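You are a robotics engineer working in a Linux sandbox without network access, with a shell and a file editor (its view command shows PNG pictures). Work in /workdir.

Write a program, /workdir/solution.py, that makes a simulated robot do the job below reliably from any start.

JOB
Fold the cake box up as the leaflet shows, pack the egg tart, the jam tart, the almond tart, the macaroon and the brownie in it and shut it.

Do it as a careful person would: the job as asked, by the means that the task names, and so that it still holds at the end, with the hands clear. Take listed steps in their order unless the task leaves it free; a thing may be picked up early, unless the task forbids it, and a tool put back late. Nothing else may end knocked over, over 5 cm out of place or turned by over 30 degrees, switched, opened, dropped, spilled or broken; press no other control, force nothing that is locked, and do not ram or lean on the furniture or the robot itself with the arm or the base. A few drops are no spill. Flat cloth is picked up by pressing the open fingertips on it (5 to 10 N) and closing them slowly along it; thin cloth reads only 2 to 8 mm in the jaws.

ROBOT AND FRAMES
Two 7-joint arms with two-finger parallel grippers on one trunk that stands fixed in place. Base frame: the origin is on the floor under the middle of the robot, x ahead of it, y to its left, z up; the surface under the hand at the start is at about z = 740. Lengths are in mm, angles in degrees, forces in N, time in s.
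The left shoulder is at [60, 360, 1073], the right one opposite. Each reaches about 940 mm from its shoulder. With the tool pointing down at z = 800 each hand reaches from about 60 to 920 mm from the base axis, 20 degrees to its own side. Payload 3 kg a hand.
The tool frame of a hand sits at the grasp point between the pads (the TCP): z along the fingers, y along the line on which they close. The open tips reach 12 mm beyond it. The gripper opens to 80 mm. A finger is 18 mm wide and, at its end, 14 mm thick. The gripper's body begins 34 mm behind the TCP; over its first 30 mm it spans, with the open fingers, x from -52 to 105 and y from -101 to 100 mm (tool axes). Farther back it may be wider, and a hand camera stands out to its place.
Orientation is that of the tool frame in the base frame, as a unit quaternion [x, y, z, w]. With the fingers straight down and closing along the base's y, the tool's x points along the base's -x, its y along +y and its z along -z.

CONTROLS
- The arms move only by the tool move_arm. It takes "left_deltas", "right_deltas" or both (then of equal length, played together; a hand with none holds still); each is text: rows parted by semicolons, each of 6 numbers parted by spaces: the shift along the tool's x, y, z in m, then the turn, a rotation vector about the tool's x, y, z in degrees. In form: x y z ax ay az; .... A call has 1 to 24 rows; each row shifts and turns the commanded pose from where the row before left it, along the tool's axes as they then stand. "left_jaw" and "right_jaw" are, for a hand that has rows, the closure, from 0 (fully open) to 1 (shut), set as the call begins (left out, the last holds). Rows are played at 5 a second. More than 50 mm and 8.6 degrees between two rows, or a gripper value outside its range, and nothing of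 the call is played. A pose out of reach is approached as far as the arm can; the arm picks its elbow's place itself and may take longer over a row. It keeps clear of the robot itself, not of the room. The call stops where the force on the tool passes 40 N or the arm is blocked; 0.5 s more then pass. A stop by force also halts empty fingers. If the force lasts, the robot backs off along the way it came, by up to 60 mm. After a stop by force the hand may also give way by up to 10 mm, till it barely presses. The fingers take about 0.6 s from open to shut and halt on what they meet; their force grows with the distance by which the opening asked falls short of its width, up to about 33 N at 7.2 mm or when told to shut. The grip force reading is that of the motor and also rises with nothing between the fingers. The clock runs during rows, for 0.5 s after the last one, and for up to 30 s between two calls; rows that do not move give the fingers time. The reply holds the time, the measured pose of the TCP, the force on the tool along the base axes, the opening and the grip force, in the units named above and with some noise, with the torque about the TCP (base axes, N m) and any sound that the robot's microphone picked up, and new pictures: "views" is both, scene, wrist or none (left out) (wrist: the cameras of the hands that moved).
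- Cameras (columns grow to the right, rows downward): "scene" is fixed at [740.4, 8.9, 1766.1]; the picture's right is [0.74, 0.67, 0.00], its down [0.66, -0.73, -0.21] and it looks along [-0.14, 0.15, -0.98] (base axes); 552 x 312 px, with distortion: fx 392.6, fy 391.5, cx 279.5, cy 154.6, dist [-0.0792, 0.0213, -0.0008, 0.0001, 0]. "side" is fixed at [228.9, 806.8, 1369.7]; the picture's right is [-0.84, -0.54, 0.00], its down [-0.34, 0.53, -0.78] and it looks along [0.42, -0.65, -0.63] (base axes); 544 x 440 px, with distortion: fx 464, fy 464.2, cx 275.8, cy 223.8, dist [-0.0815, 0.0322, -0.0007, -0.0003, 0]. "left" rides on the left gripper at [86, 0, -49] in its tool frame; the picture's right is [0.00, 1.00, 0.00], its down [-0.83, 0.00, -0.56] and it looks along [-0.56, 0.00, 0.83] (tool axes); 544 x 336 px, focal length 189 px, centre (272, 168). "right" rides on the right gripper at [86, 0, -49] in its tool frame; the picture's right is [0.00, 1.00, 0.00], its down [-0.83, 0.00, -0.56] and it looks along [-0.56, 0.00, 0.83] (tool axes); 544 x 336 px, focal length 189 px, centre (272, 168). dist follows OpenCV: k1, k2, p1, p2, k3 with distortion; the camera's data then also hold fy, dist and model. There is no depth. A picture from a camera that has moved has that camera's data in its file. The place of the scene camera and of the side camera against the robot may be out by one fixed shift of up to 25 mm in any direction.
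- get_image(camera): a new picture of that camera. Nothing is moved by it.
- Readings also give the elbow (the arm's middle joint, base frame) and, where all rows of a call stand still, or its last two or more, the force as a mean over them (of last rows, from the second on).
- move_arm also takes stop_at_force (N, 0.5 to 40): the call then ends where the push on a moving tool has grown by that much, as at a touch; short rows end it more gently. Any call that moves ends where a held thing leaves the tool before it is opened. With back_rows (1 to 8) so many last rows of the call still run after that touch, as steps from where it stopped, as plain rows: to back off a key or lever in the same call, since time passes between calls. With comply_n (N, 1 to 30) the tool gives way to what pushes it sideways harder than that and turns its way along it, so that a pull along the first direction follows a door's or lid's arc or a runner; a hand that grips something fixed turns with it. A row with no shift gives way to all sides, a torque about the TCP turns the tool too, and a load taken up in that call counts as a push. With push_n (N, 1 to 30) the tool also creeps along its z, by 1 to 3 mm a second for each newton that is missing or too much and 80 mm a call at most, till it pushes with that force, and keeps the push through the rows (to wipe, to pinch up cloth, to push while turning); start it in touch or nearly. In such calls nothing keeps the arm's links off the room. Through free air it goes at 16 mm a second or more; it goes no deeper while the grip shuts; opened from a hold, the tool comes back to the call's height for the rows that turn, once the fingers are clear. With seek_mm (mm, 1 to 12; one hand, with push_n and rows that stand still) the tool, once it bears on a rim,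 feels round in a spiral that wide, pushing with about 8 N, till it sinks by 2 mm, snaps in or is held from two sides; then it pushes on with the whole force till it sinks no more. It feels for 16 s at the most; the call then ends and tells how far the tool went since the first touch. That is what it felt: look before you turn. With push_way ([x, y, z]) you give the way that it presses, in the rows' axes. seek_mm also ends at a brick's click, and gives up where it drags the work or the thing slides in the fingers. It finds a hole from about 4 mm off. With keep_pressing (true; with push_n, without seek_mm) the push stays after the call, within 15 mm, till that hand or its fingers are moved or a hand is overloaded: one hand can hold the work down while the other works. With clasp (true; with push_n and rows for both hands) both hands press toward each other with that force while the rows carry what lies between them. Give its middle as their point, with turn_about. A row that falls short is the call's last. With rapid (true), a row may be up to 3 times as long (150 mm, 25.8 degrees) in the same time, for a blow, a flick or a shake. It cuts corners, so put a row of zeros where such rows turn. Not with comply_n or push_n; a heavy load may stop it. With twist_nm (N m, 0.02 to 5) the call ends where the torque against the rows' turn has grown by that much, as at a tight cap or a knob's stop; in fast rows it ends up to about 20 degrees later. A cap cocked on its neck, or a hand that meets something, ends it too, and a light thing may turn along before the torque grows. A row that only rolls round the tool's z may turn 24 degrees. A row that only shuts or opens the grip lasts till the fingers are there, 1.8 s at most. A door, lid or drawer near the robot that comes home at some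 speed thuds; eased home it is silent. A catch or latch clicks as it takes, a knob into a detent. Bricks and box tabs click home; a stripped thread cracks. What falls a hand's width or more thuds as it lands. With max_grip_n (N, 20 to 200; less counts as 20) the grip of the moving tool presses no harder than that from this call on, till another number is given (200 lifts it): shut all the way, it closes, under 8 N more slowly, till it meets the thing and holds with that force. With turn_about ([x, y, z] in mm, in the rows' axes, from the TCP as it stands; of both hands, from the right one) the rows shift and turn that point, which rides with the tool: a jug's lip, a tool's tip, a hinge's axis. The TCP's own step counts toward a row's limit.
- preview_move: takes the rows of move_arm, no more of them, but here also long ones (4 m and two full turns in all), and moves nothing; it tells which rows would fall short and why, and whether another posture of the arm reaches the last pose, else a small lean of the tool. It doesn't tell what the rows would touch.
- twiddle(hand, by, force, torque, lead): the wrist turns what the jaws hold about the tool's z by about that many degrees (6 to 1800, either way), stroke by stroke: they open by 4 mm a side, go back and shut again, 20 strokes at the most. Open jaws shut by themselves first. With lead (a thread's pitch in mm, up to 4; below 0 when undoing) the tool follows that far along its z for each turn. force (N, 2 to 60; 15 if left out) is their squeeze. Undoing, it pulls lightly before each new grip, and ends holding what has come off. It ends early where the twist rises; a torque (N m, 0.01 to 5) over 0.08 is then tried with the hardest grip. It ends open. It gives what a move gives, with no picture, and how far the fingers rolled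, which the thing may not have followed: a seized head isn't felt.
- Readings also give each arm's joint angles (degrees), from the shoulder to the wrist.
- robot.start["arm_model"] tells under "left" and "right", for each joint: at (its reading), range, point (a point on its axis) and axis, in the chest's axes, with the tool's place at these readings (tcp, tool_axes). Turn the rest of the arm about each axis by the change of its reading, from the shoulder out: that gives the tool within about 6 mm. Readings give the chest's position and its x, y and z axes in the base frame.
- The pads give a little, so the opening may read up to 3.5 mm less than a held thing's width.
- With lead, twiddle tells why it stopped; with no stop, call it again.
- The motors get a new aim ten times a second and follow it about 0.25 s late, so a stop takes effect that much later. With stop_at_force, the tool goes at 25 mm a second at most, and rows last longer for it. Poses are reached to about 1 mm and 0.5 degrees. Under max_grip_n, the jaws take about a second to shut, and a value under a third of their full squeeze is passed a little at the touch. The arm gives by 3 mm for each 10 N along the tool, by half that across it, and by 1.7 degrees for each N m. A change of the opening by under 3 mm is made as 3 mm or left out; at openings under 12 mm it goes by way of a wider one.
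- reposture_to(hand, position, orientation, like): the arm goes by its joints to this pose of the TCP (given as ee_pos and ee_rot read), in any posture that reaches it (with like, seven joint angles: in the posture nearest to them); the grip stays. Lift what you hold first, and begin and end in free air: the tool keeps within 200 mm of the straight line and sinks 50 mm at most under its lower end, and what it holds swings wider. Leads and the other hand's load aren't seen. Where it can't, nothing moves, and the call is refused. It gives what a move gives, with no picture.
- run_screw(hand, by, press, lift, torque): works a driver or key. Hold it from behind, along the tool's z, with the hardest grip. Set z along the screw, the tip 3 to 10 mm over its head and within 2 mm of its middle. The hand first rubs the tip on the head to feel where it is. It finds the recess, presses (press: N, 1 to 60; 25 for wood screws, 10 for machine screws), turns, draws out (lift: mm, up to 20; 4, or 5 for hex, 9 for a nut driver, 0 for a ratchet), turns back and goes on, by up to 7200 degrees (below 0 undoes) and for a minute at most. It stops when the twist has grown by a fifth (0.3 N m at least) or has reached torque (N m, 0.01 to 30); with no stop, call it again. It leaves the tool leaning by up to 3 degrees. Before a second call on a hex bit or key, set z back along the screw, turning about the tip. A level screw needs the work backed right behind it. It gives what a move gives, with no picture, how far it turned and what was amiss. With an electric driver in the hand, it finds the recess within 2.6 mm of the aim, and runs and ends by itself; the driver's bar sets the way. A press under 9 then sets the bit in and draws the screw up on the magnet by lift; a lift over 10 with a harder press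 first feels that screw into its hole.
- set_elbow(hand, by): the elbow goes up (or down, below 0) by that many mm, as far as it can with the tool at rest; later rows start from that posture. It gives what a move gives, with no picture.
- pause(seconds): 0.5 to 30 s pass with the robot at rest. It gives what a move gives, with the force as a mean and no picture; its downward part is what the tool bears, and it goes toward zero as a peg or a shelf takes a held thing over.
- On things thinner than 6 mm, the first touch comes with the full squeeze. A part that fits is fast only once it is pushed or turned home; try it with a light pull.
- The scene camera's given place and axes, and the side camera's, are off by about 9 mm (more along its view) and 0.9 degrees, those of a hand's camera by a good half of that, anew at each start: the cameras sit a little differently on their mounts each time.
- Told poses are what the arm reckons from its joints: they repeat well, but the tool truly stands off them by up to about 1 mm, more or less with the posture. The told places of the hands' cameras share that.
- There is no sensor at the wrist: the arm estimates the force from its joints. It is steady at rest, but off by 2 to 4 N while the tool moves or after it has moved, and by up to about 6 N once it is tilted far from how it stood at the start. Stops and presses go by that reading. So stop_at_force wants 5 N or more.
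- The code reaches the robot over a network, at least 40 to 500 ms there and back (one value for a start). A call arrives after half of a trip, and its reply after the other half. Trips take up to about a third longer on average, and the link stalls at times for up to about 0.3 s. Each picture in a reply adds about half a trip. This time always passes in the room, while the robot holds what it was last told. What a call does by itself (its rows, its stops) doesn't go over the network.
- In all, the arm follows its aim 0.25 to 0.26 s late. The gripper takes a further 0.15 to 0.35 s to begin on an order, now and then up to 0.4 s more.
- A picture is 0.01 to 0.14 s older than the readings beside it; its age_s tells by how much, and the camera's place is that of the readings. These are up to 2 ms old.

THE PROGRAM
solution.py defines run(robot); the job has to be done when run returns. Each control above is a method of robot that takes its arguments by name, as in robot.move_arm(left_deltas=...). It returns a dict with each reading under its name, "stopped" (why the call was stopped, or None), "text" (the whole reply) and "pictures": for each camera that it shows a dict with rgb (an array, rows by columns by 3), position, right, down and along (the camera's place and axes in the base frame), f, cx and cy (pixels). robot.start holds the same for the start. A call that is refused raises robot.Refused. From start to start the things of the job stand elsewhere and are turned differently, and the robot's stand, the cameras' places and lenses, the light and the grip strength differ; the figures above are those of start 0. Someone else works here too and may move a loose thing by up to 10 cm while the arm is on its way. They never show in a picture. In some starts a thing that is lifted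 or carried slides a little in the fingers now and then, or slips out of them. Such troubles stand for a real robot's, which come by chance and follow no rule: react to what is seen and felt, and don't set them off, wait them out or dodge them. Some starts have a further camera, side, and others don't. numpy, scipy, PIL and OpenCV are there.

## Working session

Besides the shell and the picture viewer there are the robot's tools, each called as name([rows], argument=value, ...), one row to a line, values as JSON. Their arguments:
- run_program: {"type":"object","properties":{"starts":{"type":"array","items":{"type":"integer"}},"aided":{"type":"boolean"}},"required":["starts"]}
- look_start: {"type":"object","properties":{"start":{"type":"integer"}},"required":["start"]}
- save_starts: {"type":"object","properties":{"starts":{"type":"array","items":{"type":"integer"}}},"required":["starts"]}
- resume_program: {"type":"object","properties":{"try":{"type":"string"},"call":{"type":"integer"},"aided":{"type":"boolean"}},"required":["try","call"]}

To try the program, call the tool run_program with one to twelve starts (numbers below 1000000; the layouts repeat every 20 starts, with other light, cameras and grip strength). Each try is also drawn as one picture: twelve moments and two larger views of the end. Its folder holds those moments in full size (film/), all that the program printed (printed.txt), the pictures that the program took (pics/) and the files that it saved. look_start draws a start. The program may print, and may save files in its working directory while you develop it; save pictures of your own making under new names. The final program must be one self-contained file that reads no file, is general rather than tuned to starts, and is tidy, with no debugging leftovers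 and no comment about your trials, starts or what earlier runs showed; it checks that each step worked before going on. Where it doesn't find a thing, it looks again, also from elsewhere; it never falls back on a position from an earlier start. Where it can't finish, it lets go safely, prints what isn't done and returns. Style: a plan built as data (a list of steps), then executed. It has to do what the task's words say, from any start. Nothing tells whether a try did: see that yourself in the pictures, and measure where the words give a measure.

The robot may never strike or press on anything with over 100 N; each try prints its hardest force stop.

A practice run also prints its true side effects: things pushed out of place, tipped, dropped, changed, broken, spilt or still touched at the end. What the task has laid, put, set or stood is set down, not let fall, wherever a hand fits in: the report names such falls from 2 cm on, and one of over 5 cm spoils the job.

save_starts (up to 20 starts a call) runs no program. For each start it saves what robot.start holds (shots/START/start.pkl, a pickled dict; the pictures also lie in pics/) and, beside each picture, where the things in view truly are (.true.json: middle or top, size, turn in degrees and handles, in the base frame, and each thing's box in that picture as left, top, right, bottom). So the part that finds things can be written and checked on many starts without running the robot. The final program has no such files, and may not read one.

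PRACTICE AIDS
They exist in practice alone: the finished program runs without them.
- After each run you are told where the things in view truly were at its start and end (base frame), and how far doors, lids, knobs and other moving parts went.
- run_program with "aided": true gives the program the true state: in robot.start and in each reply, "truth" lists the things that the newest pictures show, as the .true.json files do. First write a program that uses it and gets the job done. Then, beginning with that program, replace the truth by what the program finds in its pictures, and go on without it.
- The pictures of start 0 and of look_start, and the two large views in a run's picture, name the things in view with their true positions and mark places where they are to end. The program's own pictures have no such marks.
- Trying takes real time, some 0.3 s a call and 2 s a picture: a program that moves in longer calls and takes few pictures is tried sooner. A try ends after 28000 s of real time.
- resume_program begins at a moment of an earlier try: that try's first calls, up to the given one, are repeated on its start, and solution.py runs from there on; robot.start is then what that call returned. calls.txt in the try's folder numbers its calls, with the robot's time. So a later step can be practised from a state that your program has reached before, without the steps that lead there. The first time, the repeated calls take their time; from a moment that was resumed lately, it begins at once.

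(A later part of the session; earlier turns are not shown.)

```bash
cd /workdir && ls && wc -l src/*.py && cat build
```

```text
build
dev
ed.py
kin.py
lg
log.txt
mk
mock.py
mock2.py
pics
runs
shots
sm
solution.py
src
src_061
src_066
src_067
src_074
start0
tmp
tools.py
vt.py
   52 src/a_head.py
  281 src/b_model.py
  169 src/c_scene.py
  129 src/d_arms.py
  122 src/e_poses.py
  831 src/f_job.py
   54 src/g_plan.py
 1638 total
#!/usr/bin/env python3
"""build [final] | [last=N] [from=runs/DIR:STEP] [exp=name]"""
import sys,glob,pickle,base64
src=''.join(open(f).read() for f in sorted(glob.glob('/workdir/src/[a-g]_*.py')))
o=dict(a.split('=') for a in sys.argv[1:] if '=' in a)
if 'final' not in sys.argv:
    src+=open('/workdir/dev/hook.py').read()
    if 'last' in o: src+=f"LAST={o['last']}\n"
    if 'from' in o:
        d,s=o['from'].split(':'); n,st=pickle.load(open(f'/workdir/runs/{d}/states.pkl','rb'))[int(s)]
        src+=f"STATE={base64.b64encode(st)!r}; FIRST={s}; CALL={n}\n"; print('resume',d,'call',n)
    if 'exp' in o: src+=open(f"/workdir/dev/{o['exp']}.py").read()
compile(src,'solution.py','exec'); open('/workdir/solution.py','w').write(src)
```

```bash
cd /workdir && cat src/a_head.py src/b_model.py src/c_scene.py
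```

```text
"""Fold the cake box, pack the five pastries in it and shut it.

Lengths are in mm, angles in degrees, forces in N. The box frame lies on the table under the
middle of the base: x across the box (the left side is at -x), y toward the lid, z up.
"""
from collections import namedtuple
from contextlib import suppress
from functools import partial
from itertools import combinations, product

import cv2
import numpy as np
from scipy.spatial.transform import Rotation

X, Y, Z = np.eye(3)
TABLE = 740.0
Pose = namedtuple("Pose", "p R")


class Trouble(Exception):
    """A step did not work."""


# ---------------------------------------------------------------- geometry

def sin(angle):
    return np.sin(np.radians(angle))


def cos(angle):
    return np.cos(np.radians(angle))


def vec(*values):
    return np.array(values, float)


def unit(v):
    return v / np.maximum(np.linalg.norm(v, axis=-1, keepdims=True), 1e-9)


def heading(angle):
    return vec(cos(angle), sin(angle), 0)


def turn(axis, angle):
    return cv2.Rodrigues(np.radians(angle) * unit(axis))[0]


def wrap(angle, period=360):
    return (angle + period / 2) % period - period / 2


# ---------------------------------------------------------------- the box as hinged panels

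HALF_CARD = 1.5


def mirrored(outline):
    flipped = [(-x, y) for x, y in outline]
    return flipped[1::-1] + flipped[:1:-1]


SIDE = [(86.5, 88.2), (86.5, -88.2), (134.5, -88.2), (134.5, 88.2)]
FRONT_EAR = [(132.5, -88.2), (90, -88.2), (90, -147.8), (122.5, -147.8), (132.5, -128)]
BACK_EAR = [(90, 88.2), (132.5, 88.2), (132.5, 123.5), (122.5, 143.4), (90, 143.4)]
WING = [(82.1, 306), (82.1, 146), (90, 147.5), (99.3, 154), (106.3, 162), (114.6, 175),
        (122.1, 190.5), (122.1, 290)]

# name: (parent, convex outline on the flat blank, counter-clockwise, beginning with the hinge)
PANELS = {
    "base": (None, [(-86.5, -91.6), (86.5, -91.6), (86.5, 91.7), (-86.5, 91.7)]),
    "left side": ("base", mirrored(SIDE)),
    "right side": ("base", SIDE),
    "left front ear": ("left side", mirrored(FRONT_EAR)),
    "right front ear": ("right side", FRONT_EAR),
    "left back ear": ("left side", mirrored(BACK_EAR)),
    "right back ear": ("right side", BACK_EAR),
    "front wall": ("base", [(88, -91.6), (-88, -91.6), (-88, -139.5), (88, -139.5)]),
    "wall top": ("front wall", [(84, -139.5), (-84, -139.5), (-84, -146.3), (84, -146.3)]),
    "inner wall": ("wall top", [(83.6, -146.3), (-83.6, -146.3), (-80.8, -192.3), (80.8, -192.3)]),
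    "back wall": ("base", [(-86.2, 91.7), (86.2, 91.7), (86.2, 139.7), (-86.2, 139.7)]),
    "lid": ("back wall", [(-82.1, 139.7), (82.1, 139.7), (82.1, 312), (-82.1, 312)]),
    "left lid wing": ("lid", mirrored(WING)),
    "right lid wing": ("lid", WING),
    "lid flap": ("lid", [(-77.7, 312), (77.7, 312), (65.9, 352.1), (-65.9, 352.1)]),
}
HINGES = list(PANELS)[1:]
SIDES = ["right side", "left side"]
EARS = ["left front ear", "right front ear", "right back ear", "left back ear"]
FRONT = ["front wall", "wall top", "inner wall"]
LID = ["back wall", "lid", "left lid wing", "right lid wing", "lid flap"]


class Panel:
    """A panel's outline as half-planes and as a row of sample points."""

    def __init__(self, name):
        self.parent, outline = PANELS[name]
        corners = np.c_[np.array(outline, float), np.zeros(len(outline))]
        sides = np.roll(corners, -1, axis=0) - corners
        self.pivot, self.axis = corners[0], unit(sides[0])
        self.normals = unit(np.cross(sides, Z))
        self.offsets = np.sum(self.normals * corners, axis=1)
        counts = (np.linalg.norm(sides, axis=1) // 5).astype(int)
        index = np.repeat(np.arange(len(corners)), counts)
        share = np.concatenate([(np.arange(n) + 1) / (n + 1) for n in counts])
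        self.points = corners[index] + share[:, None] * sides[index]
        self.outward = self.normals[index]
        self.cut = np.full(len(index), self.parent is not None) & (index > 0)
        for parent, other in PANELS.values():
            if parent == name:
                a, b = vec(*other[0], 0), vec(*other[1], 0)
                self.cut &= np.linalg.norm(np.cross(self.points - a, unit(b - a)), axis=1) > 0.5


MODEL = {name: Panel(name) for name in PANELS}


def frame_of(state):
    return Pose(vec(state["x"], state["y"], state["z"]), turn(Z, state["yaw"]))


def panel_frames(state):
    """For each panel, the pose that takes points of the flat blank to the base frame."""
    frame = frame_of(state)
    frames = {"base": Pose(frame.p + HALF_CARD * Z, frame.R)}
    for name in HINGES:
        panel = MODEL[name]
        p, R = frames[panel.parent]
        fold = turn(panel.axis, state[name])
        frames[name] = Pose(p + R @ (panel.pivot - fold @ panel.pivot), R @ fold)
    return frames


def first_card(frames, eye, points, skip):
    """How far the sight line to each point runs before it meets card; the point lies at 1."""
    nearest = np.full(len(points), np.inf)
    for name, (p, R) in frames.items():
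        if name != skip:
            start, way = (eye - p) @ R, (points - eye) @ R
            reach = -start[2] / np.where(np.abs(way[:, 2]) < 1e-9, 1e-9, way[:, 2])
            spot = start + reach[:, None] * way
            inside = np.all(spot @ MODEL[name].normals.T < MODEL[name].offsets + 1, axis=1)
            nearest = np.where(inside & (reach > 0), np.minimum(nearest, reach), nearest)
    return nearest


# ---------------------------------------------------------------- pictures

MOUNT = {hand: [f"{hand} camera {i}" for i in range(6)] for hand in ("left", "right")}


def lookup(image, pixels):
    flat = pixels.reshape(-1, 2).astype(np.float32)
    padded = np.resize(flat, (len(flat) // 1000 + 1, 1000, 2))
    values = cv2.remap(image, padded, None, cv2.INTER_LINEAR, borderMode=cv2.BORDER_REPLICATE)
    values = values.reshape(-1, *image.shape[2:])[:len(flat)]
    return values.reshape(pixels.shape[:-1] + image.shape[2:])


class View:
    """A hand camera's picture. The state holds the correction of the camera's mount."""

    def __init__(self, hand, picture, tool, opening):
        self.hand, self.tool, self.opening = hand, tool, opening
        self.rgb = np.asarray(picture["rgb"], np.float32)
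        self.pale = self.rgb @ np.float32([0, 0.25, 0.75]) + 12
        self.golden = np.maximum(self.rgb @ np.float32([0.7, 0.5, -0.9]), 0) + 25
        self.dark = 4000 / (self.rgb @ np.float32([0.6, 0.4, 0]) + 12)
        self.told = Pose(vec(*picture["position"]),
                         np.array([picture[k] for k in ("right", "down", "along")], float).T)
        self.focal, self.centre = picture["f"], vec(picture["cx"], picture["cy"]) - 0.5

    def camera(self, state):
        mount = vec(*(state[key] for key in MOUNT[self.hand]))
        return Pose(self.told.p + self.told.R @ mount[:3],
                    self.told.R @ cv2.Rodrigues(np.radians(mount[3:]))[0])

    def project(self, state, points):
        p, R = self.camera(state)
        local = (points - p) @ R
        return local[..., :2] / np.maximum(local[..., 2:], 1) * self.focal + self.centre

    def shows(self, state, points):
        """Which points fall into the picture and are not behind the hand's own fingers."""
        u, v = np.moveaxis(self.project(state, points), -1, 0)
        rows, columns = self.pale.shape
        seen = (u > 5) & (u < columns - 6) & (v > 5) & (v < rows - 24)
        eye = (self.camera(state).p - self.tool.p) @ self.tool.R
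        way = (points - self.tool.p) @ self.tool.R - eye
        for level in (-11, 11):
            reach = (level - eye[0]) / np.minimum(way[..., 0], -1e-6)
            aside = np.abs(eye[1] + reach * way[..., 1]) - self.opening / 2
            depth = eye[2] + reach * way[..., 2]
            seen &= ~((reach < 1) & (depth < 17) & (aside > -5) & (aside < 32))
        return seen


# A shape is a function of a state and a view. It gives the points at which an image of that view
# should fall along the normals; locate tells where these points lie for another state.
Edges = namedtuple("Edges", "image locate pixels normals")


def edges_in(state, view, image, locate, along, across):
    points = locate(state)
    pixels = view.project(state, points)
    normals = unit(view.project(state, points + along) - pixels)[:, ::-1] * (1, -1)
    side = np.sum(normals * (view.project(state, points + across) - pixels), axis=1)
    return Edges(image, locate, pixels, normals * np.sign(side)[:, None])


def card(names, outline_only=False):
    """The shape of these panels: their outline against the table, and their brown cut edges."""
    def shape(state, view):
        frames, eye = panel_frames(state), view.camera(state).p
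        flats, alongs, acrosses = {}, [], []
        for name in names:
            panel, (p, R) = MODEL[name], frames[name]
            face = np.repeat([1.0, -1.0], len(panel.points))[:, None]
            flat = np.tile(panel.points, (2, 1)) + face * HALF_CARD * Z
            points, outward = p + flat @ R.T, np.tile(panel.outward, (2, 1)) @ R.T
            along, sight = np.cross(R[:, 2], outward), unit(points - eye)
            facing = -np.sum(sight * face * R[:, 2], axis=1)
            cut_in_view = np.tile(panel.cut, 2) & (np.sum(sight * outward, axis=1) < -0.35)
            across = unit(np.cross(along, sight))
            darker = np.where(cut_in_view[:, None], -face * R[:, 2], outward)
            across *= np.sign(np.sum(across * darker, axis=1))[:, None]
            probes = np.concatenate([points + k * across for k in (0, 2.5, 5, -3)])
            here, near, far, behind = first_card(frames, eye, probes, name).reshape(4, -1)
            keep = (facing > 0.12) & np.isinf(near) & np.isinf(far)
            if not outline_only:
                keep |= cut_in_view & ((facing > 0.08) | np.isfinite(behind))
            keep &= (here > 0.985) & view.shows(state, points)
            flats[name] = flat[keep]
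            alongs.append(along[keep])
            acrosses.append(across[keep])

        def locate(trial):
            moved = panel_frames(trial)
            return np.vstack([moved[name].p + flats[name] @ moved[name].R.T for name in names])
        return edges_in(state, view, view.pale, locate, np.vstack(alongs), np.vstack(acrosses))
    return shape


def rigid_edges(state, view, image, points, outward):
    """The level edges of a rigid thing, given in its own frame."""
    p, R = frame_of(state)
    keep = view.shows(state, p + points @ R.T)

    def locate(trial):
        return frame_of(trial).p + points[keep] @ frame_of(trial).R.T
    across = outward[keep] @ R.T
    return edges_in(state, view, image, locate, np.cross(Z, across), across)


def find_steps(edges, span):
    """Along each normal: the offset of the likeliest fall in the image, and its relative size."""
    offsets = np.arange(-span - 1.5, span + 1.51, 0.5)
    spots = edges.pixels[:, None] + offsets[None, :, None] * edges.normals[:, None]
    tangent = (edges.normals[:, ::-1] * (1, -1))[:, None]
    profile = sum(lookup(edges.image, spots + k * tangent) for k in np.linspace(-3.5, 3.5, 6))
    fall, level = profile[:, :-4] - profile[:, 4:], profile[:, :-4] + profile[:, 4:]
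    offsets = offsets[2:-2]
    peak = (fall[:, 1:-1] >= fall[:, :-2]) & (fall[:, 1:-1] > fall[:, 2:])
    merit = (2 * fall / level)[:, 1:-1] * peak
    best = 1 + np.argmax(merit * np.exp(-0.5 * (offsets[1:-1] / span) ** 2), axis=1)
    rows = np.arange(len(spots))
    a, b, c = (fall[rows, best + k] for k in (-1, 0, 1))
    shift = np.clip(0.5 * (a - c) / np.minimum(a - 2 * b + c, -1e-6), -0.5, 0.5)
    return offsets[best] + 0.5 * shift, merit[rows, best - 1]


def search_place(state, view, shape, span, yaw_span):
    """Shift and turn the thing in the state to where its edges best match the picture."""
    edges = shape(state, view)
    slope = np.dstack(np.gradient(cv2.GaussianBlur(np.log(edges.image), (0, 0), 3))[::-1])
    centre, best = frame_of(state).p, (-np.inf, 0, 0, 0)
    stride = 1 + len(edges.pixels) // 160
    points, normals = edges.locate(state)[::stride] - centre, edges.normals[::stride]
    grid = np.arange(-span, span + 1, 6.0)
    shifts = np.stack(np.meshgrid(grid, grid, [0.0]), axis=-1).reshape(-1, 1, 3)
    for yaw in np.arange(-yaw_span, yaw_span + 1, 2.5):
        moved = centre + points @ turn(Z, yaw).T + shifts
        turned = normals @ turn(Z, yaw)[:2, :2]
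        fall = -np.sum(lookup(slope, view.project(state, moved)) * turned, axis=-1)
        merit = np.sum(np.clip(fall, -0.012, 0.035) * view.shows(state, moved), axis=1)
        best = max(best, (merit.max(), *shifts[merit.argmax(), 0, :2], yaw))
    for key, change in zip(("x", "y", "yaw"), best[1:]):
        state[key] += change


def search_values(state, views, shape, ranges, span=1.5):
    """Set these entries of the state to the values at which the shape best matches."""
    def merit(values):
        trial, total = {**state, **dict(zip(ranges, values))}, 0
        for view in views:
            offset, size = find_steps(shape(trial, view), span)
            total += np.sum(np.minimum(size, 0.4) * np.exp(-(offset / span) ** 2) - 0.08)
        return total
    state.update(zip(ranges, max(product(*ranges.values()), key=merit)))


def fit(state, views, shape, free, spans=(8, 4, 2, 2)):
    """Refine the free entries of the state (name: expected error) on the shape's edges."""
    keys, spread = list(free), vec(*free.values())
    prior = vec(*(state[key] for key in keys))
    for span in spans:
        edges = [shape(state, view) for view in views]
        offset, size = np.hstack([find_steps(each, span) for each in edges])

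        def misses(values):
            trial = {**state, **dict(zip(keys, values))}
            moves = [(view.project(trial, each.locate(trial)) - each.pixels) * each.normals
                     for view, each in zip(views, edges)]
            return np.vstack(moves).sum(axis=1) - offset

        values = vec(*(state[key] for key in keys))
        miss, trust = misses(values), np.clip((size - 0.04) / 0.12, 0, 1)
        jacobian = np.array([misses(values + d) - miss for d in 0.01 * np.eye(len(keys))]).T / 0.01
        step = np.zeros(len(keys))
        for scale in span * vec(1, 0.6, 0.4, 0.3, 0.25, 0.25):
            weight = trust / (1 + ((miss + jacobian @ step) / scale) ** 2) ** 2
            step = -np.linalg.solve(jacobian.T * weight @ jacobian + np.diag(spread ** -2),
                                    jacobian.T * weight @ miss + (values - prior) / spread ** 2)
        state.update(zip(keys, values + step))


def agreement(state, views, shape, least=20):
    """The share of the shape's expected edge points that the pictures show."""
    offset, size = np.hstack([find_steps(shape(state, view), 2) for view in views])
    return np.sum((np.abs(offset) < 1.3) & (size > 0.06)) / max(len(size), least)


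# ---------------------------------------------------------------- the table, the slots, the lid

def table_edge(state, view):
    along = np.arange(-300.0, 301, 8)[:, None] * Y
    return rigid_edges(state, view, view.golden, along, np.tile(-X, (len(along), 1)))


def find_table_edge(state, views):
    """The base x of the table's near edge."""
    edge = {**state, "yaw": 0.0}
    ranges = {"x": np.arange(250, state["x"] - 60, 5.0), "yaw": (-4, -2, 0, 2, 4)}
    search_values(edge, views, table_edge, ranges, span=5)
    fit(edge, views, table_edge, {"x": 10, "yaw": 2})
    if agreement(edge, views, table_edge) < 0.6:
        raise Trouble("the table's edge is not to be seen")
    return edge["x"]


def front_lies_flat(state, view):
    flat, front = {**state, **dict.fromkeys(FRONT, 0.0)}, card(FRONT, outline_only=True)
    fit(flat, [view], front, {"x": 2, "y": 2, "front wall": 4}, (5, 3, 2))
    return agreement(flat, [view], front) > 0.6


def slots_open(state, view):
    """Whether the view shows the base's two slots as dark bars, with no tabs in them."""
    p, R = frame_of(state)
    grid = np.stack(np.meshgrid(np.arange(36, 61, 3.0), np.arange(-90, -69, 1.0), [3.0]), axis=-1)
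    patches = [view.project(state, p + grid * (side, 1, 1) @ R.T) for side in (-1, 1)]
    profiles = [lookup(view.pale, patch).mean(axis=(1, 2)) for patch in patches]
    return any(profile[:10].min() < 0.7 * profile[-4:].mean() for profile in profiles)


def lid_elevation(state, views):
    """The lid's angle at which its print looks alike in two views; 0 if it is not over the box."""
    flat = np.stack(np.meshgrid(np.arange(-66, 67, 1.5), np.arange(160, 300, 1.5), -HALF_CARD), -1)

    def match(elevation):
        p, R = panel_frames({**state, "back wall": 88, "lid": elevation - 88})["lid"]
        points = p + flat[:, :, 0] @ R.T
        patches = [lookup(view.pale, view.project(state, points)) for view in views]
        details = [cv2.GaussianBlur(each, (0, 0), 1.2) - cv2.GaussianBlur(each, (0, 0), 5)
                   for each in patches]
        return np.corrcoef([each.ravel() for each in details])[0, 1]
    best = max(np.arange(120.0, 186), key=match)
    return best if match(best) > 0.4 else 0.0


# ---------------------------------------------------------------- the pastries

# A tint is log(red / green) and log(red / blue); a pastry has one at its middle and one around it.
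# The sheen is how much its looks may change as it is turned in the light.
# The slot is its place in the box, with a heading of the hand that leaves the fingers room.
Pastry = namedtuple("Pastry", "width height grip tints sheen slot")
PASTRIES = {
    "egg tart": Pastry(55, 21, 49.5, ((0.27, 1.25), (0.3, 1.3)), 0.6, (-42, 9, 160)),
    "jam tart": Pastry(55, 21, 49.5, ((1.2, 1.25), (1.15, 1.25)), 0.7, (41, 8, 203)),
    "almond tart": Pastry(55, 21, 49.5, ((0.14, 0.45), (0.42, 1.15)), 0.45, (0, 53, 270)),
    "macaroon": Pastry(45, 18, 43, ((0.17, 0.62), (0.18, 0.65)), 0.3, (-33, -46, 240)),
    "brownie": Pastry(42, 22, 39.5, ((0.27, 0.42), (0.27, 0.42)), 0.9, (33, -46, 270)),
}
BOARD = TABLE + 10
GRIP_HEIGHT = 22  # the TCP above the foot of a gripped pastry
CIRCLE = np.array([heading(angle) for angle in range(0, 360, 10)])


def outline(name):
    """The shape of a pastry whose foot is in the state: its rim, or the brownie's silhouette."""
    width, height = PASTRIES[name][:2]

    def rim(state, view):
        return rigid_edges(state, view, view.golden, width / 2 * CIRCLE + height * Z, CIRCLE)

    def block(state, view):
        p, R = frame_of(state)
        outward = np.repeat(CIRCLE[::9], 9, axis=0)
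        along = np.tile(np.linspace(-15, 15, 9), 4)[:, None] * np.cross(Z, outward)
        far_side = outward @ R.T @ (view.camera(state).p - p) < width / 2
        points = (width / 2 - 1) * outward + along + np.outer(np.where(far_side, height - 1, 1), Z)
        return rigid_edges(state, view, view.dark, points, outward)
    return block if name == "brownie" else rim


def ring(state, view, image, centres, radius):
    return lookup(image, view.project(state, centres[:, None] + radius * CIRCLE[::2]))


def colour_match(state, view, name, feet):
    """How well the colours above each foot point suit the pastry, from 0 to 1.

    Glare can make one tart look like another, so the other tarts' colours count by half.
    """
    width, height = PASTRIES[name][:2]
    logs, tops = np.log(view.rgb + 10), feet + height * Z
    rings = [ring(state, view, logs[..., :1] - logs[..., 1:], tops, share * width)
             for share in (0.15, 0.35)]

    def suits(tints):
        misses = [(seen - tint) / (0.12 + 0.25 * tint[0], 0.2 + 0.2 * tint[1])
                  for seen, tint in zip(rings, tints)]
        chances = np.exp(-0.5 * np.sum(np.square(misses), axis=-1))
        return np.sqrt(chances.mean(axis=-1).prod(axis=0))
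    match = np.max([suits(each.tints) * (1 if other == name else 0.5)
                    for other, each in PASTRIES.items() if each.width == width], axis=0)
    if name == "brownie":
        darkness = np.median(ring(state, view, view.dark, tops, 0.25 * width), axis=1)
        match *= np.clip(np.log(darkness / np.median(view.dark)) / 0.3 - 0.4, 0, 1)
    return match


def likeness(state, view, name, feet):
    """The colour match, weighed by how well a thing of that size stands out all round."""
    width, height = PASTRIES[name][:2]
    image, shares, level = ((view.dark, (0.4, 0.9), height / 2) if name == "brownie"
                            else (view.golden, (0.45, 0.48, 0.6), height))
    centres = feet + level * Z
    *inside, outside = (ring(state, view, image, centres, share * width) for share in shares)
    contrast = np.log(np.max(inside, axis=0) / outside)
    contrast = np.clip(np.percentile(contrast, 25, axis=1) / 0.2, 0, 1)
    return contrast * colour_match(state, view, name, feet)


def between_fingers(state, view, name):
    """The log colours that the view shows where the top of the gripped pastry would be."""
    width, height = PASTRIES[name][:2]
    disc = np.linspace(0.1, 0.47, 7)[:, None, None] * width * CIRCLE
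    top = view.tool.p + (height - GRIP_HEIGHT) * Z + disc.reshape(-1, 3) @ view.tool.R.T
    return np.log(lookup(cv2.GaussianBlur(view.rgb, (0, 0), 1.5), view.project(state, top)) + 15)


def difference(before, after):
    """How unlike two sets of log colours are, allowing for a change of exposure."""
    change = after - before
    change -= np.clip(np.median(change), -0.25, 0.25)
    return np.median(np.linalg.norm(change, axis=1))


def candidates(state, view, name, around, span):
    """The likeliest places of the pastry within span of the point around, as scores and states."""
    grid = np.arange(-span, span + 1, 3.0)
    feet = around + np.stack(np.meshgrid(grid, grid, [0.0]), axis=-1).reshape(-1, 3)
    feet = feet[view.shows(state, feet + 20 * Z)]
    merit, shape, found = likeness(state, view, name, feet), outline(name), []
    while len(found) < 4 and np.max(merit, initial=0) > 0.2:
        foot = feet[merit.argmax()]
        pastry = {**state, "x": foot[0], "y": foot[1], "z": foot[2], "yaw": 0.0}
        if name == "brownie":
            near = np.arange(-9, 10, 4.5)
            search_values(pastry, [view], shape, {"x": foot[0] + near, "y": foot[1] + near,
                                                  "yaw": np.arange(0, 90, 11.25)}, span=4)
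        fit(pastry, [view], shape, {"x": 8, "y": 8, "z": 1, "yaw": 10}, (6, 4, 3, 2))
        suits = likeness(state, view, name, frame_of(pastry).p[None])[0]
        found.append((suits * agreement(pastry, [view], shape) ** 2, pastry))
        merit[np.linalg.norm(feet - foot, axis=1) < 25] = 0
    return found


def find_pastries(state, view, names, around, span, taken=()):
    """Those of the named pastries that the view shows, as states; no two share a place."""
    options = [[(0.17, None), *candidates(state, view, name, around, span)] for name in names]
    choices = sorted(product(*options), key=lambda each: -np.prod([score for score, _ in each]))
    for choice in choices:
        found = {name: pastry for name, (_, pastry) in zip(names, choice) if pastry}
        feet = [vec(pastry["x"], pastry["y"], pastry["z"]) for pastry in found.values()]
        pairs = (*combinations(feet, 2), *product(feet, taken))
        if all(np.linalg.norm(a - b) > 46 for a, b in pairs):
            return found
```

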